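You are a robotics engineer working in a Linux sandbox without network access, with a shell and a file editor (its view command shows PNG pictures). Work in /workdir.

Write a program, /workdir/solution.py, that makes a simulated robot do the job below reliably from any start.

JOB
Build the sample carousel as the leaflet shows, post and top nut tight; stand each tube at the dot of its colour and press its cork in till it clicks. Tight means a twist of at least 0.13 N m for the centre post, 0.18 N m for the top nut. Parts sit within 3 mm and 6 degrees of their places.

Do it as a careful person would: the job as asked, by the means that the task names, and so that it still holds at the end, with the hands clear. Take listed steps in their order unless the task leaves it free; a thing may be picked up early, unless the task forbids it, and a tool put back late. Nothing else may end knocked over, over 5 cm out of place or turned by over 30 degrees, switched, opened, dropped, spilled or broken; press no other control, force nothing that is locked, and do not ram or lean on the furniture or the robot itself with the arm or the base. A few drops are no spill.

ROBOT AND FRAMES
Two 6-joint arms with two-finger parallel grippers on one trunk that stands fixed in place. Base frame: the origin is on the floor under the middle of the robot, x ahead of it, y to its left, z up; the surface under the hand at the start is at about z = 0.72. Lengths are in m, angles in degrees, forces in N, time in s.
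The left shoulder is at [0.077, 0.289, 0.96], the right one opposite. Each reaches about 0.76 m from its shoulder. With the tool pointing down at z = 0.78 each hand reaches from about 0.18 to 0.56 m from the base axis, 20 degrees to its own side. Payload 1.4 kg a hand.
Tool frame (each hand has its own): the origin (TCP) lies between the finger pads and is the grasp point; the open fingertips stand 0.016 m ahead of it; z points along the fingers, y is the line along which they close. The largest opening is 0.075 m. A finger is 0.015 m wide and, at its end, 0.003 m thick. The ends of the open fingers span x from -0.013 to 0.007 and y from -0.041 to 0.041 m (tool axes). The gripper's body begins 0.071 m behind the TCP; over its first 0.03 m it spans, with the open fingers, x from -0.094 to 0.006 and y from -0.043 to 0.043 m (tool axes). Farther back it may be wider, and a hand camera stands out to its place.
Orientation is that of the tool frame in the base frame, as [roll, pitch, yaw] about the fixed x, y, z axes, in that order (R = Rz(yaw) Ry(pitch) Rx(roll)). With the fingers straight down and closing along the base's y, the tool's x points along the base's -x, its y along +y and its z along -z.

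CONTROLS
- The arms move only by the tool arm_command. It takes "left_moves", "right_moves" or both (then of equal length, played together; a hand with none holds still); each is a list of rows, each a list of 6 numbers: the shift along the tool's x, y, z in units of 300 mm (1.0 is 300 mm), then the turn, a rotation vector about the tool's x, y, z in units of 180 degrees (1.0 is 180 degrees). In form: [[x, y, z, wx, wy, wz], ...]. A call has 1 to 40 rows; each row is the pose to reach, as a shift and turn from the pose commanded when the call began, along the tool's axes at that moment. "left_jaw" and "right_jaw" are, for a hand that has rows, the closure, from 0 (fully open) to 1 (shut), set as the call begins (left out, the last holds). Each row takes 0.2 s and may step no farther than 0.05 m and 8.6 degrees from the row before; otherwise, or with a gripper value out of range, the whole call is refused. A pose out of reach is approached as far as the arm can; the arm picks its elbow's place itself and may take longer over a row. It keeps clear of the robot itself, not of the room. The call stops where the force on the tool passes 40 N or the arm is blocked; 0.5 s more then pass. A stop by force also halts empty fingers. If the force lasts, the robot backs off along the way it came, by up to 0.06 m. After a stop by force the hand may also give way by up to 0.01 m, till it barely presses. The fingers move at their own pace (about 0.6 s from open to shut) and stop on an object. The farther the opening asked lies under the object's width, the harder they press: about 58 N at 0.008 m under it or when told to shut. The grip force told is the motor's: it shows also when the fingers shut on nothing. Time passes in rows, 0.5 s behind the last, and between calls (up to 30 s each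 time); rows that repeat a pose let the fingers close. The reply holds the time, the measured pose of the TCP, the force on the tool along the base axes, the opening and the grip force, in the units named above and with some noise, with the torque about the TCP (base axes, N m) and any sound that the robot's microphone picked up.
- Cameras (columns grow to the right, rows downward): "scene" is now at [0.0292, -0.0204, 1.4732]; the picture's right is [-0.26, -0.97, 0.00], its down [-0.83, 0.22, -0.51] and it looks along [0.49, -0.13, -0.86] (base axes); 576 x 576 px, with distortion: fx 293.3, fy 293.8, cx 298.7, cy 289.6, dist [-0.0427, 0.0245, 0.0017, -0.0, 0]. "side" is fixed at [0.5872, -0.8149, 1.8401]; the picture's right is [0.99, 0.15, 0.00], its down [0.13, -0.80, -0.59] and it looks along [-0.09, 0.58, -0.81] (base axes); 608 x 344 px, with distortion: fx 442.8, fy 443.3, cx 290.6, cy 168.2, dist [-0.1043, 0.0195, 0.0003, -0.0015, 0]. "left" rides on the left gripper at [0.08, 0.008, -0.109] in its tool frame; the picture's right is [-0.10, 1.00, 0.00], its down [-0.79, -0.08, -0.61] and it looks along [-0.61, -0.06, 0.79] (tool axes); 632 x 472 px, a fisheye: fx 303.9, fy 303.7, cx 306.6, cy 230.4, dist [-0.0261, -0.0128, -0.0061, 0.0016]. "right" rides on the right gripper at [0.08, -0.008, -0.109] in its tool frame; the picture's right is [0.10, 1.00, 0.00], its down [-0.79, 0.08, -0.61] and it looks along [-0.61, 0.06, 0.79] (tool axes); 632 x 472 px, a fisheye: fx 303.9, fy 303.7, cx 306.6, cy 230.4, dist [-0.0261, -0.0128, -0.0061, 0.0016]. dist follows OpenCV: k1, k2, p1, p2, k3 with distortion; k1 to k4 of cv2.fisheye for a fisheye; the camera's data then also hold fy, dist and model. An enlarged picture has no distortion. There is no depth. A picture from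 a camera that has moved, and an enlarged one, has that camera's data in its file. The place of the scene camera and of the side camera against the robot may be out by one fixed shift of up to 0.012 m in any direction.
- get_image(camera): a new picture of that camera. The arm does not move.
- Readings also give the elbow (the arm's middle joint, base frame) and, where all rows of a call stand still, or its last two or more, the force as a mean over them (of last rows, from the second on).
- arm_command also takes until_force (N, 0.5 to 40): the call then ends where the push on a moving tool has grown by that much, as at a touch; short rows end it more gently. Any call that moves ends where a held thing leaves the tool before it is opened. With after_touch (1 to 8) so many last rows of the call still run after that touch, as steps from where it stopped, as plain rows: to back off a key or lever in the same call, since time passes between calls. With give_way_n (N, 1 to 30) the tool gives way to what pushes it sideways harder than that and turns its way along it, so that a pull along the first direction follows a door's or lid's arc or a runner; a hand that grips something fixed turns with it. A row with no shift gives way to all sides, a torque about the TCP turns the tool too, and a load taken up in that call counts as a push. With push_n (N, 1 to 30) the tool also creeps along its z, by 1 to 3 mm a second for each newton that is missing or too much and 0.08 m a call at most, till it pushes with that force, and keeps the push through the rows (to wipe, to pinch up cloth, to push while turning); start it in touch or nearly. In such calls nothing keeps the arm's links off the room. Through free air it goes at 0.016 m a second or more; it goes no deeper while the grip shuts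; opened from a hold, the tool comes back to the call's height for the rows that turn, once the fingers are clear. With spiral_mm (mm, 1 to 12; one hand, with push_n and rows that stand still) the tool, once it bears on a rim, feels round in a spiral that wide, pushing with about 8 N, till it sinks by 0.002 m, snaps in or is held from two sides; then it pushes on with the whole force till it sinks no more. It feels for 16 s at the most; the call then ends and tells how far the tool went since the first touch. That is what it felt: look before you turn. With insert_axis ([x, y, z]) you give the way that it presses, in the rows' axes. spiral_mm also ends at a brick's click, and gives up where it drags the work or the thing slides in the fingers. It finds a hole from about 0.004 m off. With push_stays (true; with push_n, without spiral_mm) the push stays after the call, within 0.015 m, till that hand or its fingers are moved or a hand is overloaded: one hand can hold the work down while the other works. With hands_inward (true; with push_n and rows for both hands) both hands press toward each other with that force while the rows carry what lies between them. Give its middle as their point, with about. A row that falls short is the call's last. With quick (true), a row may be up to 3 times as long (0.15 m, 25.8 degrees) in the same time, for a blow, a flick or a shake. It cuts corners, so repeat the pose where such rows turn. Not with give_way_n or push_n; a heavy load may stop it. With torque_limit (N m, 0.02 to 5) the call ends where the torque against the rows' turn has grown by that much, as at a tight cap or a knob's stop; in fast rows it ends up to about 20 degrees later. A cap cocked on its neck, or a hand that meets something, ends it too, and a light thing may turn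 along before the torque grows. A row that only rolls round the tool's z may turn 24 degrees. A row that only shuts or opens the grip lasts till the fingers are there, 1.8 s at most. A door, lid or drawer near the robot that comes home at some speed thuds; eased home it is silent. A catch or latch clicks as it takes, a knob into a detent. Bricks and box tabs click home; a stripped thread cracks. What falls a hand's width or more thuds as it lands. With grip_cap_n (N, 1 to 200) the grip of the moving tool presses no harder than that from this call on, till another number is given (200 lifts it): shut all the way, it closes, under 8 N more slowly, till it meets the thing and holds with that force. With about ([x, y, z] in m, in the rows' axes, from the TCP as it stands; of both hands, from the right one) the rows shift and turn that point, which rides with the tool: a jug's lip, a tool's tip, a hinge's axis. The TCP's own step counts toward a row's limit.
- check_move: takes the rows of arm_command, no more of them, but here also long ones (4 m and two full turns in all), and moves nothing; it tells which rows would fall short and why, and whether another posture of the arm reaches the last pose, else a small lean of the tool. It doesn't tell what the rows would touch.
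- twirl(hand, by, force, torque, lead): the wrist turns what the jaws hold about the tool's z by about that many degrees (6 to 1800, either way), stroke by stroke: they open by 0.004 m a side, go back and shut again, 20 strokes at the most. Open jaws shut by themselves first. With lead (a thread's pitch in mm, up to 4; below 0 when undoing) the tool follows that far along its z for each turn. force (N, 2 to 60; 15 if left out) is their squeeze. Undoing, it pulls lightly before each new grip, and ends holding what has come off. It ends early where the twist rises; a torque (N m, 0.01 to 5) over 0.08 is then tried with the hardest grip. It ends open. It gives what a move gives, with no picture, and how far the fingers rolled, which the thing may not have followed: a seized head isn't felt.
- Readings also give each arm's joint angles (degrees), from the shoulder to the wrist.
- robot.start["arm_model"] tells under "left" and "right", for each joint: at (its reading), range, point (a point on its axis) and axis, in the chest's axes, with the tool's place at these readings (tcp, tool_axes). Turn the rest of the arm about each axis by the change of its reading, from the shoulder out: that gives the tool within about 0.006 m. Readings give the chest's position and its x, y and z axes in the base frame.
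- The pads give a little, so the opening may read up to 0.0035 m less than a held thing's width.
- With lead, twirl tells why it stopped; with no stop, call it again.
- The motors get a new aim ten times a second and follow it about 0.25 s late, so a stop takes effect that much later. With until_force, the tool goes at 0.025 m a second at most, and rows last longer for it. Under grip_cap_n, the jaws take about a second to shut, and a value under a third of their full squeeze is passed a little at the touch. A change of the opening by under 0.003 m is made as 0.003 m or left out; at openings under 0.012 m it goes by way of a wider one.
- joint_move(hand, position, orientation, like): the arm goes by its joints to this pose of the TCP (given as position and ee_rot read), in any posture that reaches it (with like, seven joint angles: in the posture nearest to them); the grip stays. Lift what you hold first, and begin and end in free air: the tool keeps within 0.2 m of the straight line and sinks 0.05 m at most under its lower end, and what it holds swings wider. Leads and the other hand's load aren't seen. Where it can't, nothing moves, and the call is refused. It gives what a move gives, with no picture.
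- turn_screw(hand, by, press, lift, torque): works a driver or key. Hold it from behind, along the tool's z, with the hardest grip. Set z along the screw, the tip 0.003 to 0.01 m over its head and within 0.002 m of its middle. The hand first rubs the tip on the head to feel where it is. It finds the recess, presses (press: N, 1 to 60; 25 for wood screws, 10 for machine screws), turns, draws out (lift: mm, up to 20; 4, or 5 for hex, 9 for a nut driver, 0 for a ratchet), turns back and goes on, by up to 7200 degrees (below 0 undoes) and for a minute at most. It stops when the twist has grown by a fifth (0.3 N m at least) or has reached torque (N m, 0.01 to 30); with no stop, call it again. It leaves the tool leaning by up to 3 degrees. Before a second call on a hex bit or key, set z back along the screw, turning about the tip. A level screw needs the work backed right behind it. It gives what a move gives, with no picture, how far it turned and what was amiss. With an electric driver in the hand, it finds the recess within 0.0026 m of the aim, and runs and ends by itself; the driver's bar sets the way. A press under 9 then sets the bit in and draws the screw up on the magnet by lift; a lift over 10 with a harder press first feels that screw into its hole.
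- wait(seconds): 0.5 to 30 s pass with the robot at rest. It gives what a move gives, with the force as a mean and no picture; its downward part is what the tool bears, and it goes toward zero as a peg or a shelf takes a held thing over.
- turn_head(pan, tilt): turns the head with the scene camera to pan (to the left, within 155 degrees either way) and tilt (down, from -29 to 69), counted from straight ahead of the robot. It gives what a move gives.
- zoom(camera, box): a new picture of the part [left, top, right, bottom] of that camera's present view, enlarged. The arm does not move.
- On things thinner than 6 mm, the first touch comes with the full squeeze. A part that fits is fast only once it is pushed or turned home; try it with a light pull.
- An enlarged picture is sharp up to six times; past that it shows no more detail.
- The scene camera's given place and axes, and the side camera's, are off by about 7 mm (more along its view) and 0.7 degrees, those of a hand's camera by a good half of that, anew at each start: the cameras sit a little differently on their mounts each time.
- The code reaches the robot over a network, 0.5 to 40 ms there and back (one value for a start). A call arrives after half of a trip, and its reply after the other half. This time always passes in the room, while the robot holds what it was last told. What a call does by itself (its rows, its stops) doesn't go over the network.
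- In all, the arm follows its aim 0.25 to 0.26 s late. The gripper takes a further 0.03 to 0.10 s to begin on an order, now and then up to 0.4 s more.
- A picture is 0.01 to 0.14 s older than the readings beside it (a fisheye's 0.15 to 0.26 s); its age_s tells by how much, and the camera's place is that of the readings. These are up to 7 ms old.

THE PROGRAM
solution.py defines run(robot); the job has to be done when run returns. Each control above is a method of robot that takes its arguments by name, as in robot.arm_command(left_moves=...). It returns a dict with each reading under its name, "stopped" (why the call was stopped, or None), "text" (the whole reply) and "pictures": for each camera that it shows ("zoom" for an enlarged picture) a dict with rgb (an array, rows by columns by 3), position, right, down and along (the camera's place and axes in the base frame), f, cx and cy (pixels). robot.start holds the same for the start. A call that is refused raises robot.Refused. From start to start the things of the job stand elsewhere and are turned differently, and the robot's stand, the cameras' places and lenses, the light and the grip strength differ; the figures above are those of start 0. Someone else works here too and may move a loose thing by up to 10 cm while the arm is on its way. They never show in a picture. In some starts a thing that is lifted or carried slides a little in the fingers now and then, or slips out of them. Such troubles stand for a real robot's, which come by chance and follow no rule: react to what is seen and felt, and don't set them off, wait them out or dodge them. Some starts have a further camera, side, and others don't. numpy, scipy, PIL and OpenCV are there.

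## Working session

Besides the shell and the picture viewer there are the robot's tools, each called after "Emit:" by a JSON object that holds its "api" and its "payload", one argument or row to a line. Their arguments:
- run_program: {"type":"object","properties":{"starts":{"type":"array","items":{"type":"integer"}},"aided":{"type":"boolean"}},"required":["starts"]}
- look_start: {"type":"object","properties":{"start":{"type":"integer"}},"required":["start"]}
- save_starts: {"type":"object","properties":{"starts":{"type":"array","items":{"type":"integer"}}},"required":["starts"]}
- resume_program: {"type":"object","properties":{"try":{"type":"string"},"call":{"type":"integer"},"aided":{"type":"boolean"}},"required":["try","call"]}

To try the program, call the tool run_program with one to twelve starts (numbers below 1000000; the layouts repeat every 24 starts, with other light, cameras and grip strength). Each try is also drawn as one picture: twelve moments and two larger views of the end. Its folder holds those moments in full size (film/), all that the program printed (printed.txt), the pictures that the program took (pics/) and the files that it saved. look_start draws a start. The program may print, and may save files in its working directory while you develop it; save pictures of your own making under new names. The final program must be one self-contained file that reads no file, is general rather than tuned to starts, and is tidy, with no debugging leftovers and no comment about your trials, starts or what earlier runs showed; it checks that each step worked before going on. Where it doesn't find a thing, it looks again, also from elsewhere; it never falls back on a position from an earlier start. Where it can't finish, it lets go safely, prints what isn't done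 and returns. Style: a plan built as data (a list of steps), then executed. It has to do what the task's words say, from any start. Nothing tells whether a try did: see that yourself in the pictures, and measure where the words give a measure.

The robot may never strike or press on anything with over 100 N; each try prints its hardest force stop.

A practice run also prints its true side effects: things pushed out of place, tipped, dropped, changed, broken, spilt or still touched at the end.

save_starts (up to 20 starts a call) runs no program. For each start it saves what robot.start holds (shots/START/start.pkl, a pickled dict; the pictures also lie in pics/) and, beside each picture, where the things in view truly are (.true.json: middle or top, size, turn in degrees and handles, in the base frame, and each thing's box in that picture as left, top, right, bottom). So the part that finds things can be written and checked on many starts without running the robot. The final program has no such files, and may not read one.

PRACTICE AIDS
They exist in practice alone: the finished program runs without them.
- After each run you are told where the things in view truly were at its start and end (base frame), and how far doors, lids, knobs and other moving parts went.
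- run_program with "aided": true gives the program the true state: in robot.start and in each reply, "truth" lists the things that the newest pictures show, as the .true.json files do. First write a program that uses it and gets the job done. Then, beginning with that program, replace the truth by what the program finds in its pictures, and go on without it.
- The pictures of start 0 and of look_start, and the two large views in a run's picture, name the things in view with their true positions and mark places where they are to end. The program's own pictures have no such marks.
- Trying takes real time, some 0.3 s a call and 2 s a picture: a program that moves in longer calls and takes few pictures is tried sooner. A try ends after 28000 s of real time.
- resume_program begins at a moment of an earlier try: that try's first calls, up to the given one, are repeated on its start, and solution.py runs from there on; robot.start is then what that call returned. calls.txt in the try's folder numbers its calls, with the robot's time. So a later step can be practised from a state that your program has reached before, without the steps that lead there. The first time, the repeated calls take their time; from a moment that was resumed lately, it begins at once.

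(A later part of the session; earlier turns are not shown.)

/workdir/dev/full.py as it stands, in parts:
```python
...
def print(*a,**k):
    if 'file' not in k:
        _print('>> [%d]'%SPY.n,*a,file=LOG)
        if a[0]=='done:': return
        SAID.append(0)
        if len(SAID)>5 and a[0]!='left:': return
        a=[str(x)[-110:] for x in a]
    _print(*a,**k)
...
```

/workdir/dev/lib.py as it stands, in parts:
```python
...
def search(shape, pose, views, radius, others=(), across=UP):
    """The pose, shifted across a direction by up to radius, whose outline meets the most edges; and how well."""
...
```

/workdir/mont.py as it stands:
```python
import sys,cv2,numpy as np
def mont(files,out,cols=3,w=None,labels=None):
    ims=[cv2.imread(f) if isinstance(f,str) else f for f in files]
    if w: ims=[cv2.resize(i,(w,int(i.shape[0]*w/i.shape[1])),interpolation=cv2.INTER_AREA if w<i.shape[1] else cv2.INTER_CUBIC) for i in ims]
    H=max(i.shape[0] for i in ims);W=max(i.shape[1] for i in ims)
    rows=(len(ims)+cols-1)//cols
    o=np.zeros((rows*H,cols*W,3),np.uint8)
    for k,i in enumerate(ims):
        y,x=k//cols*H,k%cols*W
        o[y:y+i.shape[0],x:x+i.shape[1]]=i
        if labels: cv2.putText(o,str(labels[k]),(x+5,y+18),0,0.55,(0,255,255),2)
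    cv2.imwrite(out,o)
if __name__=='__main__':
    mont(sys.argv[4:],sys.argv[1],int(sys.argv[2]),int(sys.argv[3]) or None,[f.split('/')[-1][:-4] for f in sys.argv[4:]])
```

```bash
cd /workdir; sed -n 345,545p runs/032_start1014/dev.log | grep -v "push 12\|push 0" | cut -c1-150 | head -60; sed -n 495,514p runs/032_start1014/dev.log | cut -c1-150;  sed -n 484,502p runs/032_start1015/dev.log | cut -c1-150
```

```text
  [386] push 3 miss [-0.7 -0.2  4.2] turn [-0.2  0.1  0.1] Fz 5.5 Tz -0.05 w 28.8
  [388] fit STACK_match 0.84 at [406.4 -52.4 719.3] moved [ 0.5  0.4 -0.8  0.2  0.   0. ]
  [388] fit NUT_on_ca 0.52 at [406.4 -52.3 813.1] moved [ 0.   0.5  0.2  0.1 -0.1 -0. ]
 [389] let_go 
  [393] fit STACK_match 0.84 at [406.8 -52.2 720.2] moved [-0.1 -0.4  0.9  0.1 -0.  -0. ]
  [393] fit NUT_on_ca 0.58 at [406.7 -52.2 813.8] moved [-0.1 -0.1 -0.2  0.2 -0.1  0. ]
>> [393] done: set the top nut on the post
== tight the top nut: call 393, t 664, real 1127, cpu 93
  [395] moved right to [407 -53 883] off 1.4 mm 0.2 deg F [-0. -0. -0.] w 40.6 cpu 0.0
  [396] fit STACK_match 0.86 at [405.9 -51.  720.6] moved [ 1.5  0.   0.4  0.1 -0.1  0.3]
  [396] fit NUT_on_ca 0.58 at [405.7 -51.2 814.5] moved [-0.1 -0.1  0.3 -0.   0.1  0. ]
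 [398] turn_once right 21
  [399] closed w 28.8 g 33
 [410] turn_once right 21
  [411] closed w 28.5 g 32
 [422] turn_once right 21
  [423] closed w 28.5 g 32
 [434] turn_once right 21
  [435] closed w 28.5 g 31
  [449] moved right to [406 -52 883] off 1.1 mm 0.1 deg F [ 0. -0. -0.] w 40.6 cpu 0.0
  [450] fit STACK_match 0.88 at [404.1 -53.2 720.8] moved [-0.7  2.7  0.2  0.2 -0.1 -0.1]
  [450] fit NUT_on_ca 0.63 at [404.  -53.4 812.6] moved [ 0.  -0.  -2.1  0.   0.1  0. ]
 [452] turn_once right 21
  [453] closed w 28.5 g 32
 [464] turn_once right 21
  [465] closed w 28.5 g 32
 [476] turn_once right 21
  [477] closed w 28.8 g 32
 [488] turn_once right 21
  [489] closed w 28.8 g 32
  [503] moved right to [405 -54 882] off 1.6 mm 0.1 deg F [ 0.  0. -0.] w 40.9 cpu 0.0
  [504] fit STACK_match 0.88 at [402.3 -56.  720.6] moved [-1.   3.1 -0.2  0.4 -0.  -0.5]
  [504] fit NUT_on_ca 0.61 at [402.1 -56.3 810.2] moved [-0.  -0.2 -2.1 -0.1 -0.1 -0. ]
 [507] turn_once right 21
  [508] closed w 28.8 g 32
 [519] turn_once right 21
  [520] closed w 28.8 g 33
 [531] turn_once right 21
  [532] closed w 28.5 g 32
 [543] turn_once right 21
  [544] closed w 28.8 g 33
  [548 arm_command] !! {'stopped': 'stopped in row 6 (right hand): the held thing left the tool; the commanded pose is now the measured one', 'stopped
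== trouble: call 548, t 983, real 1592, cpu 96
>> [548] trouble with 'tighten the top nut': the right hand: stopped in row 6 (right hand): the held thing left the tool; the commanded pose is now th
 [548] withdraw left 0.0750
 [548] withdraw right 0.0040
  [553] moved right to [ 213 -257  980] off 1.1 mm 0.6 deg F [1. 0. 0.] w 36.0 cpu 0.0
 [553] look_again 
  [555] moved left to [ 270  220 1000] off 1.1 mm 0.2 deg F [-1.  0. -1.] w 75.0 cpu 0.0
  [558] moved left to [ 360  220 1040] off 2.9 mm 0.0 deg F [ 0. -0.  0.] w 75.0 cpu 0.0
  [561] moved left to [ 420  170 1040] off 4.3 mm 0.4 deg F [-2.  1. -2.] w 75.0 cpu 0.0
  [564] moved left to [ 420   70 1050] off 2.7 mm 0.4 deg F [0. 0. 0.] w 75.0 cpu 0.0
  [567] moved left to [ 310   40 1000] off 3.2 mm 0.5 deg F [-1.  1. -1.] w 75.0 cpu 0.0
  [570] moved left to [216 262 981] off 1.8 mm 0.2 deg F [ 1. -0.  0.] w 75.0 cpu 0.0
  [572] moved right to [ 270 -220 1000] off 1.8 mm 0.2 deg F [-1. -1. -1.] w 75.0 cpu 0.0
  [575] moved right to [ 360 -220 1040] off 3.3 mm 0.1 deg F [0. 0. 0.] w 75.0 cpu 0.0
  [578] moved right to [ 420 -170 1040] off 1.8 mm 0.6 deg F [-1. -1. -1.] w 75.0 cpu 0.0
  [581] moved right to [ 420  -70 1050] off 0.7 mm 0.7 deg F [-2. -2. -1.] w 75.0 cpu 0.0
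  [584] moved right to [ 310  -40 1000] off 3.4 mm 0.8 deg F [1. 1. 1.] w 75.0 cpu 0.0
  [587] moved right to [345 -87 912] off 2.0 mm 0.3 deg F [1. 1. 0.] w 75.0 cpu 0.0
  [533] push 12 miss [-2.   1.8 -4.7] turn [-0.1  0.5  0.4] Fz 11.1 Tz -0.02 w 28.5
  [534] push 12 miss [-0.2  0.8 -5. ] turn [-0.2  0.1  0.8] Fz 9.9 Tz 0.03 w 28.5
  [535] push 12 miss [ 0.5  1.4 -5.4] turn [-0.4 -0.2  0.8] Fz 10.1 Tz 0.06 w 28.5
  [536] push 12 miss [ 0.6  1.5 -5.2] turn [-0.4 -0.3  1. ] Fz 10.7 Tz 0.08 w 28.5
  [537] push 12 miss [ 1.2  0.1 -5.6] turn [-0.7 -0.2  0.9] Fz 10.2 Tz 0.09 w 28.5
  [538] push 12 miss [ 1.  -1.  -6.3] turn [-0.9  0.   0.8] Fz 9.1 Tz 0.06 w 28.5
  [539] push 12 miss [ 0.9 -2.6 -6.8] turn [-0.9 -0.2  1.6] Fz 9.7 Tz 0.25 w 28.5
  [540] push 12 miss [-0.5 -2.4 -7.1] turn [-1.2  0.1  2.8] Fz 9.7 Tz 0.42 w 28.5
  [541] push 0 miss [-1.1 -1.7 -5.5] turn [-1.   0.   1.4] Fz 0.1 Tz 0.14 w 28.5
  [543] push 0 miss [ 0.1  0.4 -3.6] turn [-0.3  0.4 -0.1] Fz -0.8 Tz -0.03 w 40.6
 [543] turn_once right 21
  [544] closed w 28.8 g 33
  [545] push 12 miss [-2.1  0.5 -4.8] turn [-0.2  0.5  0.3] Fz 10.5 Tz -0.06 w 28.8
  [546] push 12 miss [-1.5  3.  -6.8] turn [-0.  -0.1  3. ] Fz 8.8 Tz 0.41 w 28.8
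  [547] push 12 miss [-0.6  3.8 -7.2] turn [ 0.  -0.2  2.7] Fz 8.5 Tz 0.21 w 28.5
  [548 arm_command] !! {'stopped': 'stopped in row 6 (right hand): the held thing left the tool; the commanded pose is now the measured one', 'stopped
== trouble: call 548, t 983, real 1592, cpu 96
>> [548] trouble with 'tighten the top nut': the right hand: stopped in row 6 (right hand): the held thing left the tool; the commanded pose is now th
 [548] withdraw left 0.0750
 [548] withdraw right 0.0040
  [570] push 12 miss [-0.6 -0.6 -7.6] turn [-0.5 -0.4  0.6] Fz 10.2 Tz 0.04 w 28.5
  [571] push 12 miss [ 0.1 -0.9 -7.9] turn [-1.  -0.2  0.7] Fz 9.5 Tz 0.04 w 28.5
  [572] push 12 miss [ 0.1 -1.8 -8.4] turn [-1.2 -0.2  0.6] Fz 9.4 Tz 0.07 w 28.5
  [573] push 12 miss [-0.4 -2.4 -8.7] turn [-1.5 -0.4  1.8] Fz 10.2 Tz 0.24 w 28.5
  [574] push 12 miss [-1.2 -2.2 -8.8] turn [-1.3 -0.2  2.7] Fz 10.4 Tz 0.37 w 28.7
  [575] push 0 miss [-0.6 -1.  -6.6] turn [-1.  -0.4  1.2] Fz -0.5 Tz 0.16 w 28.7
  [577] push 0 miss [-1.1  0.8 -5.3] turn [-0.3  0.1 -0.1] Fz 0.6 Tz 0.00 w 40.7
 [577] turn_once right 21
  [578] closed w 28.9 g 32
  [579] push 12 miss [-2.9  0.4 -7.6] turn [-0.3  0.3  0.1] Fz 9.8 Tz 0.01 w 28.9
  [580] push 12 miss [-2.1  1.2 -9.5] turn [-0.4 -0.   3. ] Fz 9.3 Tz 0.35 w 28.7
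  [581] push 12 miss [ -1.7   2.1 -10.2] turn [-0.4 -0.1  2.5] Fz 6.8 Tz 0.25 w 28.5
  [582] push 12 miss [  0.5   3.7 -11.5] turn [ 0.1 -0.6  2.9] Fz 8.0 Tz 0.32 w 28.5
  [583] push 12 miss [  1.5   3.9 -12.3] turn [-0.1 -0.9  2.1] Fz 7.2 Tz 0.25 w 28.1
  [584 arm_command] !! {'stopped': 'stopped in row 6 (right hand): the held thing left the tool; the commanded pose is now the measured one', 'stopped
== trouble: call 584, t 1041, real 1712, cpu 159
>> [584] trouble with 'tighten the top nut': the right hand: stopped in row 6 (right hand): the held thing left the tool; the commanded pose is now th
 [584] withdraw left 0.0750
 [584] withdraw right 0.0000
```

```bash
cd /workdir; cat > dev/t77.py <<'EOF'
import glob,re,collections,sys
for f in sorted(glob.glob('/workdir/runs/0[23][0-9]_*/dev.log')):
    if f.split('/')[-2][:3]<'029': continue
    seq=None; out=[]
    for l in open(f):
        if l.startswith('== tight'): seq=[]; 
        if seq is None: continue
        if 'turn_once' in l: seq.append('|'); first=True
        m=re.search(r'push 12 miss .* turn \[(.*)\] Fz (\S+) Tz (\S+)',l)
        if m: seq.append((float(m.group(3)),float(m.group(1).split()[2])))
        if l.startswith('>>'):
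            T=[x for x in seq if x!='|']; k=next((i for i,x in enumerate(seq) if x!='|' and x[0]>.2),len(seq))
            run=[x for x in seq[:max(k-1,0)] if x!='|']
            if T: out.append('max %.2f: %s%s'%(max([x[0] for x in run]+[0]),' '.join('|' if x=='|' else '%d'%round(x[0]*100) for x in seq[max(k-1,0):][:16]),' !!' if 'trouble' in l else ''))
            seq=None
    print(f.split('/')[-2][4:].ljust(10),'   ///  '.join(o.ljust(38) for o in out))
EOF
python3 dev/t77.py
```

```text
start84    max 0.10: 6 29 15 37 30                  ///  max 0.13: 9 22 49 | 2 48 32           
start85    max 0.20: 6 26 25                        ///  max 0.11: -2 52 51                    
start86    max 0.12: 7 26 25                        ///  max 0.14: 11 30 31                    
start87    max 0.11: 17 36 44                       ///  max 0.12: 17 34 39                    
start88    max 0.19: 4 29 18 27 27                  ///  max 0.13: 14 41 49                    
start89    max 0.11: 8 34 20 28 30                  ///  max 0.13: 8 27 33 | -4 19 34 45       
start90    max 0.10: 13 42 28                       ///  max 0.11: 6 25 43 | -4 32 42          
start91    max 0.10: 7 23 45 32                     ///  max 0.12: 8 50 51                     
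start92    max 0.18: -7 35 20 23 37 20 | -5 33 24 17 28 24 | -12 35   ///  max 0.12: 3 24 21 37 31               
start93    max 0.20: -3 38 20 33 28                 ///  max 0.14: 5 52 29 !!                     ///  max 0.00: -7 31 36                    
start94    max 0.13: 4 27 26                        ///  max 0.12: 3 25 46 40                  
start95    max 0.09: 12 29 26                       ///  max 0.11: 5 29 26 49 | 1 34 26 43 36  
start100   
start101   max 0.09: 4 25 27                        ///  max 0.12: 6 22 47 46                  
start102   max 0.16: 14 33 22 18 29 18 | -12 27 18 17 33 26   ///  max 0.11: 6 24 36 | 3 32 40           
start103   max 0.11: 17 27 24 26 42                 ///  max 0.13: 5 37 24 37 | 1 38 36        
start104   max 0.10: 12 28 26                       ///  max 0.12: 8 32 22 42 | -7 28 36 30    
start105   max 0.10: 6 31 17 26 27                  ///  max 0.11: 11 32 37                    
start106   max 0.12: 5 23 24 | -5 42 21 35 38       ///  max 0.15: 2 33 45                     
start107   max 0.10: 12 30 29                       ///  max 0.11: 6 28 42 | 1 28 26 28 36 24 48 41
start96    max 0.10: 14 26 28                       ///  max 0.12: 4 26 45 | -1 28 26 53 38    
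start97    max 0.09: 7 23 16 15 | -2 17 29 21 27 27   ///  max 0.13: 13 35 39                    
start98    max 0.12: 10 23 32 35                    ///  max 0.14: 3 36 35                     
start99    max 0.08: 17 27 40                       ///  max 0.11: 8 42 36                     
start100   max 0.11: 10 39 24 38 26                 ///  max 0.12: 18 53 50                    
start1008  max 0.09: 19 36 22 25 28                 ///  max 0.12: 19 41 | 6 58 50             
start101   max 0.10: 9 26 47                        ///  max 0.11: 10 22 24 | -4 30 42         
start1010  max 0.10: 16 31 23 33 | 19 46 40         ///  max 0.12: 8 36 35                     
start1011  
start1014  max 0.11: 13 23 25 19 16 27 21 | 2 21 30 20 20 34 7 19   ///  max 0.13: 6 25 42 | -6 41 21 !!          ///  max 0.00: -9 37 29                    
start1015  max 0.19: 14 38 26                       ///  max 0.11: 7 24 37 | 1 35 25 32 25 !!     ///  max 0.00: 4 42 38                     
start1016  
start1024  
start1025  
start1027  max 0.10: 4 22 27 27                     ///  max 0.11: 18 46 18 | 1 52 41          
start97    max 0.11: 6 21 24 22 | -3 17 26 23 12 24 23 | -7 22 26   ///  max 0.12: 12 36 29                    
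```

```bash
cd /workdir; f(){ sed -n "$2p" runs/032_start$1/dev.log | grep -v "moved left to \[.* 10[0-9][0-9]\]\|moved right to \[.* 10[0-9][0-9]\]" | cut -c1-$3; echo; }; f 1010 515,560 330; f 1008 645,700 400; f 1008 1030,1085 400
```

```text
  [561] push 12 miss [-1.  -0.3 -3.2] turn [-0.1  0.3  0.6] Fz 11.7 Tz 0.06 w 28.5
  [562] push 12 miss [-1.9 -0.2 -4.1] turn [-0.2  0.4  0.7] Fz 12.2 Tz 0.08 w 28.5
  [563] push 12 miss [-2.8  0.2 -4.2] turn [-0.3  1.   2.1] Fz 10.9 Tz 0.36 w 28.5
  [564] push 12 miss [-1.9 -0.6 -4.2] turn [-0.4  1.3  2.4] Fz 10.6 Tz 0.35 w 28.8
  [565] push 0 miss [-0.4  0.6 -1.1] turn [-0.   0.4  0.7] Fz -0.2 Tz 0.14 w 28.8
  [567] push 0 miss [-1.3  0.5 -4.8] turn [-0.   0.4 -0.4] Fz -2.4 Tz 0.06 w 40.6
  [570] moved right to [522 -58 878] off 6.9 mm 0.9 deg F [-2. -0. -0.] w 40.6 cpu 0.0
  [571] fit STACK_match 0.76 at [521.4 -54.1 720.7] moved [ 0.3 -0.3 -0.2 -0.1 -0.2 -0.9]
  [571] fit NUT_on_ca 0.57 at [520.9 -54.4 808.9] moved [ 0.  -0.  -1.2  0.2  0.1 -0. ]
>> [571] done: tighten the top nut
== stande at its dot: call 571, t 970, real 1556, cpu 84
 [571] pick purple tube at [443 305 721] axis [-0.01 -0.    1.  ]: right lean 68 az 58 mark 10
  [573] moved right to [438 297 849] off 12.3 mm 0.9 deg F [ 2.  2. -1.] w 35.7 cpu 0.1
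  [574] fit TUBE_recog 0.43 at [443.1 306.1 722.9] moved [-0.3  1.3  2.1  0.2  0.1  0. ]
  [575] push 0 miss [ 1.   3.9 15.7] turn [ 1.  -0.6  0. ] Fz 0.6 Tz 0.06 w 35.7
== trouble: call 575, t 979, real 1566, cpu 86
>> [575] trouble with 'stand the purple tube at its dot': something holds the right hand back
 [575] withdraw left 0.0750
 [575] withdraw right 0.0357
  [578] push 0 miss [ -0.5  -0.9 -11.3] turn [-0.7  0.5 -0. ] Fz -1.2 Tz 0.03 w 43.7
  [579] push 0 miss [ 1.4 -0.9  2.1] turn [ 0.3 -0.1 -0.1] Fz -1.0 Tz -0.01 w 43.7
  [581] moved right to [ 220 -262  980] off 3.5 mm 0.5 deg F [-0. -0.  1.] w 43.7 cpu 0.2
 [581] look_again 
  [598] moved left to [220 257 982] off 2.0 mm 0.3 deg F [ 1. -0.  0.] w 75.0 cpu 0.0
  [615] moved right to [477 -67 908] off 4.7 mm 0.6 deg F [-0. -0.  0.] w 74.7 cpu 0.0
  [616] fit STACK_match 0.79 at [521.4 -54.8 720.5] moved [-0.1  0.8 -0.3 -0.  -0.3 -0.2]
  found cor 66 [398 -38], cor 65 [380 -96], cor 62 [ 393 -267], cor 61 [ 349 -173], cor 60 [357  31], cor 58 [380 114], cor 54 [400 234], pin 41 [431 105], ora 36 [540 352], yel 33 [453 195], red 26 [578 186], blu 23 [579  85], pur 35 [444 307], gre 15 [579 136]
== stande at its dot: call 616, t 1025, real 1625, cpu 100
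 [616] examine 
  [618] moved right to [ 220 -262  980] off 1.4 mm 0.1 deg F [0. 1. 0.] w 74.7 cpu 0.0
  [620] moved left to [402 300 912] off 5.4 mm 0.2 deg F [-1. -0. -0.] w 75.0 cpu 0.0
  [621] fit TUBE_recog 0.63 at [444.2 307.  719.6] moved [ 0.6  0.3 -0.4 -0.2 -0.1 -0. ]
 [621] pick purple tube at [444 307 720] axis [-0.01 -0.01  1.  ]: left lean 68 az 43 mark 10
  [623] moved left to [438 301 848] off 2.0 mm 0.5 deg F [-1.  1.  1.] w 36.0 cpu 0.0
  [624] fit TUBE_recog 0.50 at [443.9 305.9 716.3] moved [-0.4 -1.1 -3.7  0.1  0.1  0. ]
  [625] push 0 miss [ 1.9 -1.1  1.1] turn [ 0.  -0.3 -0. ] Fz 1.4 Tz 0.01 w 36.0

  [703] fit TUBE_recog 0.65 at [ 276.5 -324.5  720.7] moved [-1.5  1.7  0.7  0.3 -0.4 -0. ]
  [704] push 0 miss [-0.2 -0.4  0.1] turn [0.3 0.2 0.1] Fz 2.4 Tz 0.04 w 36.0
  [705] push 0 miss [ 0.1 -0.4 -0.1] turn [-0.1  0.1 -0.4] Fz 0.0 Tz -0.08 w 36.0
  [706] closed w 24.0 g 27
  [707] push 0 miss [-1.1  0.2 -1.6] turn [ 0.1  0.3 -0. ] Fz -2.9 Tz 0.03 w 24.0
  [709] fit TUBE_load 0.64 at [ 274.5 -324.2  759.3] moved [-0.  -0.3  0.4  0.3  0.   0. ]
## [710] DROP purple tube at [ 368 -285  862] axis [-0.01  0.    1.  ]
== trouble: call 712, t 1167, real 1860, cpu 122
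>> [712] trouble with 'stand the purple tube at its dot': the held thing left the tool
 [712] withdraw left 0.0750
 [712] withdraw right 0.0003
  [715] push 0 miss [0. 0. 0.] turn [0. 0. 0.] Fz -0.3 Tz 0.03 w 36.3
  [717] moved right to [ 207 -266  981] off 1.5 mm 0.4 deg F [ 0. -0.  0.] w 36.3 cpu 0.0
 [717] look_again 
  [734] moved left to [223 251 982] off 2.6 mm 0.4 deg F [ 1. -1.  0.] w 75.0 cpu 0.0
  [751] moved right to [ 408 -159  913] off 4.9 mm 0.6 deg F [-0.  0.  1.] w 75.0 cpu 0.0
  [752] fit STACK_match 0.77 at [ 457.3 -149.3  720. ] moved [ 0.   0.1 -0.7 -0.1 -0.2 -0.1]
  found cor 64 [583 101], cor 62 [511  -4], cor 62 [398  42], cor 61 [ 252 -103], cor 61 [512  82], cor 59 [ 271 -171], cor 57 [ 333 -258], ora 38 [768 180], blu 29 [642 -38], pin 29 [594  45], pur 22 [ 378 -220] lying, yel 21 [659  53], gre 18 [679  -4], red 18 [714  29]
== stande at its dot: call 752, t 1207, real 1937, cpu 144
 [752] examine 
  [754] moved right to [ 307 -192  885] off 3.7 mm 0.5 deg F [1. 1. 0.] w 75.0 cpu 0.0
  [755] fit TUBE_recog 0.23 at [ 378.1 -218.5  733.1] moved [-0.4 -0.5  1.   0.2  0.  -0. ]
  [756] fit TUBE_recog 0.24 at [ 378.  -218.5  733.5] moved [-0.8 -0.3  1.1  0.2  0.  -0. ]
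== trouble: call 756, t 1228, real 1954, cpu 146
>> [756] trouble with 'stand the purple tube at its dot': the purple tube is not seen where it should be
 [756] withdraw left 0.0750
 [756] withdraw right 0.0750
  [759] push 0 miss [0. 0. 0.] turn [0. 0. 0.] Fz 0.0 Tz -0.01 w 75.0
  [761] moved right to [ 207 -266  981] off 0.6 mm 0.4 deg F [-1.  0. -1.] w 75.0 cpu 0.0
 [761] look_again 
  [772] moved left to [223 251 982] off 1.1 mm 0.4 deg F [ 0. -1.  0.] w 75.0 cpu 0.0
  [789] moved right to [ 408 -159  912] off 3.5 mm 0.5 deg F [-1.  0.  0.] w 75.0 cpu 0.0
  [790] fit STACK_match 0.77 at [ 457.3 -149.6  720. ] moved [-0.3  0.2 -0.1 -0.1 -0.2 -0.1]
  found cor 65 [ 252 -103], cor 63 [512  82], cor 62 [511  -4], cor 62 [584 101], cor 58 [399  42], cor 58 [ 271 -171], cor 55 [ 334 -257], ora 35 [766 179], pin 30 [596  46], blu 29 [641 -38], yel 27 [660  53], gre 16 [678  -5], red 13 [716  29], pur 18 [ 378 -219] lying
== stande at its dot: call 790, t 1265, real 2027, cpu 170
 [790] pick pink tube at [596  46 720] axis [ 0.   -0.01  1.  ]: left lean 40 az -26 mark 13
  [792] moved right to [ 207 -266  981] off 2.6 mm 0.4 deg F [1. 1. 1.] w 75.0 cpu 0.0
  [794] moved left to [591  48 852] off 3.6 mm 0.4 deg F [-1.  1.  0.] w 36.0 cpu 0.0

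 [1167] work_in catch 0.0100 az 230
  [1168] push 0 miss [-1.2  0.1 -0.4] turn [ 0.2 -0.1 -0.2] Fz 1.6 Tz 0.03 w 24.3
  [1169] push 2 miss [-0.8 -0.2 -0.3] turn [ 0.2  0.2 -0.2] Fz 3.2 Tz -0.02 w 24.3
  [1170] push 3 miss [-1.1  0.6 -0.2] turn [ 0.1  0.2 -0.1] Fz 3.0 Tz 0.00 w 24.3
  [1172] fit STACK_match 0.64 at [ 455.6 -149.7  717.8] moved [ 1.   1.5 -0.5 -0.   0.2  0. ]
  [1172] fit TUBE_on_ca 0.22 at [ 499.  -179.6  728.2] moved [ 1.6  0.8  0.1 -0.9 -0.1 -0. ]
  [1173] push 0 miss [0.1 1.4 1.3] turn [ 0.2 -0.1 -0.1] Fz -0.2 Tz 0.07 w 24.3
 [1173] let_go 
  [1175] push 0 miss [-0.9 -0.2 -4.7] turn [-0.1  0.3 -0. ] Fz -0.4 Tz 0.01 w 36.3
  [1177] fit STACK_match 0.74 at [ 456.8 -149.6  718.9] moved [-0.5 -1.1  1.1 -0.2  0.3  0. ]
  [1177] fit TUBE_on_ca 0.36 at [ 499.8 -177.1  728.9] moved [-0.2 -0.9 -0.2  0.2 -0.1  0. ]
>> [1177] done: stand the orange tube at its dot
== stande at its dot: call 1177, t 1818, real 2814, cpu 260
 [1177] examine 
  [1179] moved right to [ 247 -216  986] off 1.8 mm 0.7 deg F [1. 0. 1.] w 75.0 cpu 0.1
  [1180] fit TUBE_recog 0.24 at [ 378.2 -217.6  733.3] moved [-0.6 -0.8  1.8  0.3  0.  -0. ]
  [1181] fit TUBE_recog 0.24 at [ 378.3 -217.7  733.2] moved [-0.5 -0.8  1.7  0.3  0.  -0. ]
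== trouble: call 1181, t 1823, real 2823, cpu 263
>> [1181] trouble with 'stand the purple tube at its dot': the purple tube is not seen where it should be
 [1181] withdraw left 0.0363
 [1181] withdraw right 0.0750
  [1184] push 0 miss [0. 0. 0.] turn [0. 0. 0.] Fz 0.4 Tz 0.00 w 75.0
  [1186] moved right to [ 207 -266  981] off 0.9 mm 0.6 deg F [-0.  1.  0.] w 75.0 cpu 0.0
 [1186] look_again 
  [1197] moved left to [223 251 982] off 1.6 mm 0.3 deg F [ 1. -1.  0.] w 75.0 cpu 0.0
  [1214] moved right to [ 407 -142  911] off 4.7 mm 0.5 deg F [1. 1. 0.] w 75.0 cpu 0.0
  [1215] fit STACK_match 0.80 at [ 456.9 -149.7  720.3] moved [-0.2 -0.1  1.4 -0.2 -0.   0.1]
  found cor 62 [584 101], cor 61 [ 252 -103], cor 61 [399  42], cor 61 [513  82], cor 60 [511  -4], cor 58 [ 271 -171], cor 58 [ 334 -257], pur 5 [ 354 -188]
== stande at its dot: call 1215, t 1858, real 2872, cpu 277
 [1215] examine 
  [1217] moved right to [ 304 -180  916] off 2.0 mm 0.6 deg F [1. 0. 0.] w 75.0 cpu 0.0
  [1218] fit TUBE_recog 0.41 at [ 378.4 -218.   732.9] moved [ 24.4 -30.   12.8 -89.8  53.1  90. ]
  [1218] fit TUBE_right 0.09 at [ 336.7 -142.1  732.8] moved [ 0.2  0.1  1.3 -0.1  0.1 -0. ]
 [1218] pick purple tube at [ 378 -218  733] axis [-0.48  0.88 -0.  ]: left lean -52 az 180 mark 10
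  [1220] moved right to [ 207 -266  981] off 0.9 mm 0.6 deg F [ 1.  1. -0.] w 75.0 cpu 0.0
  [1222] moved left to [ 338 -144  786] off 4.3 mm 0.5 deg F [-0.  1.  0.] w 36.3 cpu 0.0
  [1223] fit TUBE_recog 0.69 at [ 376.6 -219.1  731.3] moved [ 1.4  2.2 -0.   0.6  0.1 -0. ]
  [1223] fit TUBE_right 0.36 at [ 336.2 -143.8  730.9] moved [0.4 0.1 2.5 0.1 0.  0. ]
  [1224] push 0 miss [ 0.  -1.4  0.7] turn [-0.3 -0.3 -0.1] Fz 1.5 Tz 0.01 w 36.3
  [1225] push 0 miss [-0.7 -0.8  0.9] turn [-0.1 -0.1 -0. ] Fz 1.1 Tz 0.00 w 36.3
  [1226] closed w 24.0 g 28
  [1227] push 0 miss [-2.5  3.4 -7.8] turn [0.9 0.7 0. ] Fz -1.3 Tz -0.02 w 24.0
  [1229] fit TUBE_load 0.63 at [ 373.  -215.3  760.8] moved [ 1.3  0.   0.9 -0.  -0.3 -0. ]
 [1229] put_down at [321 -26 720] axis [0. 0. 1.] az 50
  [1231] moved left to [326 -20 833] off 5.5 mm 0.8 deg F [-0. -0.  0.] w 24.0 cpu 0.1
  [1232] fit TUBE_load 0.67 at [322.3 -28.1 753.4] moved [-0.  -0.  -0.1 -0.   0.  -0. ]
  [1233] push 0 miss [ 0.3 -0.1 -0.1] turn [-0.3 -0.1 -0.1] Fz 2.4 Tz -0.01 w 24.0
  [1234] push 4.5 miss [ 0.8  1.  -0.2] turn [0.3 0.  0.1] Fz 4.2 Tz 0.00 w 24.0
```

```bash
cd /workdir; python3 mont.py /tmp/m.png 3 600 runs/032_start1008/ov/0755* runs/032_start1008/ov/1180* runs/032_start1008/ov/1218_TUBE_recog* runs/032_start1027/ov/0904* runs/032_start1015/ov/0870* runs/032_start1025/ov/0161*; f(){ sed -n "$2p" runs/032_start$1/dev.log | grep -v "moved left to \[.* 10[0-9][0-9]\]\|moved right to \[.* 10[0-9][0-9]\]\|push \|withdraw" | cut -c1-$3; echo; }; f 1027 735,812 300;  f 1014 845,915 300
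```

```text
## [814] DROP blue tube at [616  36 775] axis [-0.01 -0.01  1.  ]
== trouble: call 816, t 1349, real 2110, cpu 210
>> [816] trouble with 'stand the blue tube at its dot': the held thing left the tool
  [821] moved left to [223 259 981] off 3.4 mm 0.5 deg F [ 0. -0.  0.] w 36.0 cpu 0.0
 [821] look_again 
  [838] moved left to [223 259 981] off 3.6 mm 0.2 deg F [ 1. -0.  0.] w 75.1 cpu 0.0
  [849] moved right to [449 -48 910] off 4.4 mm 0.4 deg F [-2. -1. -1.] w 74.8 cpu 0.0
  [850] fit STACK_match 0.80 at [492.2 -31.7 720.3] moved [-1.5 -0.   0.   0.2  0.1 -0.2]
  found cor 68 [455 115], cor 66 [483 201], cor 64 [363  69], cor 64 [509 127], cor 62 [338  -5], cor 62 [307 -65], cor 60 [232 -73], ora 42 [745 222], blu 33 [651 -31] lying, red 23 [692 106], gre 18 [657  70]
== stande at its dot: call 850, t 1384, real 2164, cpu 226
 [850] pick green tube at [657  70 722] axis [0.   0.01 1.  ]: left lean 68 az 323 mark 11
  [852] moved right to [ 228 -255  981] off 2.0 mm 0.4 deg F [-0.  0. -0.] w 74.8 cpu 0.0
  [854] moved left to [650  76 850] off 3.3 mm 0.4 deg F [-0.  0.  1.] w 36.0 cpu 0.0
  [855] fit TUBE_recog 0.62 at [656.5  72.8 719.2] moved [-0.5  2.5 -2.9  0.3 -0.3 -0. ]
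  [860] closed w 24.1 g 29
  [863] fit TUBE_load 0.48 at [657.1  73.9 764.5] moved [ 1.5  0.4  0.7 -0.2 -1.4 -0. ]
 [863] put_down at [ 284 -241  720] axis [0. 0. 1.] az -120
  [865] moved left to [ 287 -234  831] off 8.5 mm 0.4 deg F [-1.  2.  1.] w 23.8 cpu 0.6
  [866] fit TUBE_load 0.55 at [ 287.3 -241.5  757.6] moved [ 0.3 -0.8 -0.1 -0.4  0.  -0. ]
 [869] let_go 
 [872] pick green tube at [ 283 -242  720] axis [-0. -0.  1.]: right lean 24 az 131 mark 15
  [874] moved left to [223 259 981] off 2.7 mm 0.4 deg F [-0. -0. -0.] w 36.0 cpu 0.1
  [876] moved right to [ 281 -245  853] off 1.4 mm 0.4 deg F [-0.  0.  1.] w 35.7 cpu 0.0
  [877] fit TUBE_recog 0.67 at [ 286.8 -240.6  720.5] moved [-1.2  3.6  0.5  0.1  0.2  0. ]
  [880] closed w 24.1 g 28
  [883] fit TUBE_load 0.64 at [ 284.1 -240.1  759.5] moved [-1.3 -1.3  0.5 -0.7  0.7 -0. ]
  [885] moved right to [461  10 907] off 3.3 mm 0.5 deg F [ 0. -0.  0.] w 24.1 cpu 0.2
  [886] fit TUBE_load 0.59 at [466.5  13.  823.7] moved [-0.  -0.   0.   0.   0.1  0. ]
  [887] fit STACK_match 0.76 at [492.  -30.8 719.6] moved [ 0.9 -0.3 -0.7  0.1  0.2  0.1]
 [888] work_in catch 0.0666 az -96
 [890] work_in catch 0.0100 az -96
  [895] fit STACK_match 0.72 at [491. -32. 719.] moved [-0.5  1.5 -0.6  0.2  0.2  0.1]
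  [895] fit TUBE_on_ca 0.26 at [463.1  11.8 728.4] moved [ 1.7  1.3 -1.  -1.1 -1.4 -0. ]
 [896] let_go 
  [900] fit STACK_match 0.74 at [491.8 -31.1 719.7] moved [ 0.3 -1.1  0.7  0.1  0.2 -0.1]
  [900] fit TUBE_on_ca 0.39 at [464.3  11.9 728.7] moved [ 0.7  0.6 -0.3  1.3 -0.1 -0. ]
>> [900] done: stand the green tube at its dot
== stande at its dot: call 900, t 1468, real 2261, cpu 232
 [900] examine 
  [902] moved right to [577 -15 840] off 11.3 mm 1.0 deg F [1. 1. 0.] w 75.1 cpu 0.1
  [903] fit TUBE_recog 0.06 at [732.    0.9 733. ] moved [ -0.7  -2.   87.3 176.   -0.    0.9]
  [904] fit TUBE_recog 0.06 at [649.1 -25.4 732.9] moved [ 0.3  6.   0.7  3.8  0.  -0. ]
== trouble: call 904, t 1472, real 2270, cpu 233
>> [904] trouble with 'stand the blue tube at its dot': the blue tube is not seen where it should be

 [888] work_in catch 0.0666 az 165
## [892] DROP blue tube at [440 -48 800] axis [ 0. -0.  1.]
== trouble: call 894, t 1450, real 2312, cpu 130
>> [894] trouble with 'stand the blue tube at its dot': the held thing left the tool
  [899] moved left to [216 262 981] off 3.3 mm 0.2 deg F [ 1. -0.  0.] w 36.0 cpu 0.0
 [899] look_again 
  [916] moved left to [216 262 981] off 3.8 mm 0.1 deg F [ 1. -1.  0.] w 75.0 cpu 0.0
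  [933] moved right to [347 -88 911] off 4.5 mm 0.4 deg F [-1.  0.  0.] w 75.0 cpu 0.0
  [934] fit STACK_match 0.79 at [393.4 -67.6 720.3] moved [-0.3 -0.5  1.   0.2 -0.  -0.1]
  found cor 70 [266 -65], cor 67 [291  91], cor 67 [277   3], cor 64 [345  78], cor 59 [ 351 -214], cor 59 [259 238], cor 58 [ 277 -284]
== stande at its dot: call 934, t 1491, real 2375, cpu 137
  [935 arm_command] !! {'heard': 'thud'}
  [936] moved right to [439 -49 863] off 2.4 mm 0.4 deg F [1. 1. 1.] w 36.0 cpu 0.0
  [937] fit STACK_match 0.70 at [393.7 -68.1 719.5] moved [-0.7  0.  -0.7 -0.2  0.1 -0.2]
  [940] closed w 0.0 g 11
== trouble: call 940, t 1504, real 2387, cpu 138
>> [940] trouble with 'stand the blue tube at its dot': the fingers missed the blue tube
  [945] moved right to [ 213 -257  980] off 2.4 mm 0.6 deg F [0. 0. 0.] w 36.0 cpu 0.0
 [945] look_again 
  [962] moved left to [216 262 981] off 2.9 mm 0.2 deg F [ 1. -1.  0.] w 75.0 cpu 0.0
  [979] moved right to [348 -88 911] off 2.1 mm 0.3 deg F [1. 0. 1.] w 75.0 cpu 0.0
  [980] fit STACK_match 0.75 at [392.2 -66.2 720.2] moved [2.5 0.2 0.7 0.2 0.  0.5]
  found cor 67 [266 -65], cor 65 [276   3], cor 64 [ 351 -214], cor 63 [291  91], cor 62 [344  78], cor 58 [259 238], cor 57 [ 277 -284], blu 18 [526 -86] lying
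== stande at its dot: call 980, t 1546, real 2457, cpu 150
 [980] examine 
  [982] moved right to [408 -92 985] off 3.4 mm 0.6 deg F [0. 0. 0.] w 75.0 cpu 0.0
  [983] fit TUBE_recog 0.43 at [506.8  -1.  732. ] moved [   1.4   -7.3   86.8 -171.8    0.1    0.6]
  [983] fit TUBE_right 0.17 at [521.3 -86.6 731.4] moved [ 0.6 -0.4  1.2  0.   0.1 -0. ]
Traceback (most recent call last):
  File "solution.py", line 2348, in act
    try: s.action(W)
         ~~~~~~~~^^^
  File "solution.py", line 2026, in set_in_place
    hand, azimuth = bring_home(world, thing, seat)
                    ~~~~~~~~~~^^^^^^^^^^^^^^^^^^^^
  File "solution.py", line 1995, in bring_home
    hold = fetch(world, thing, seat)
  File "solution.py", line 1858, in fetch
    pull_out(world, thing)
    ~~~~~~~~^^^^^^^^^^^^^^
```

View /tmp/m.png

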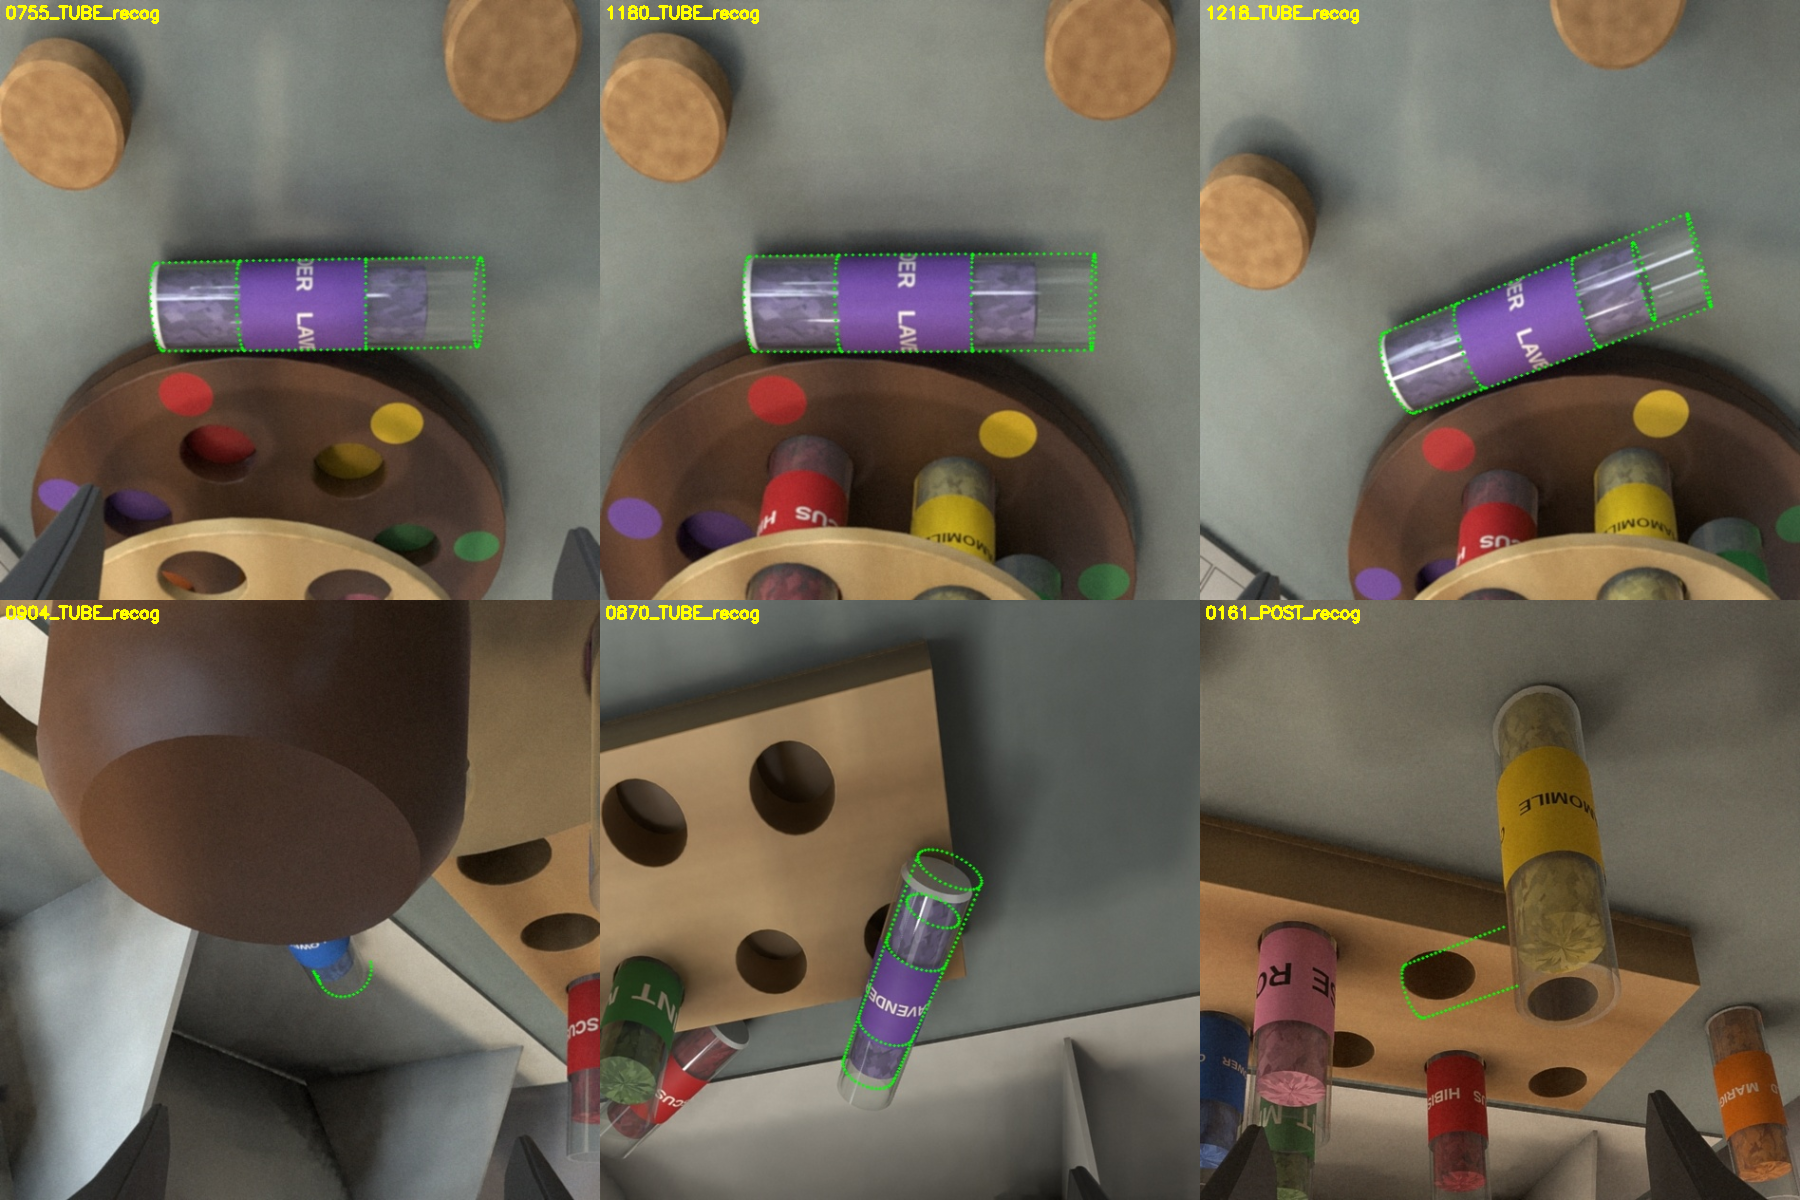

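```bash
cd /workdir; grep -H "_recog" runs/0{29,30,32}_*/dev.log | awk '$5<0.36{print $1,$2,$4,$5,$7,$8,$9,$10}' | sed 's/runs.//; s/.dev.log//' | column -c 200
```

```text
bash: column: command not found
```

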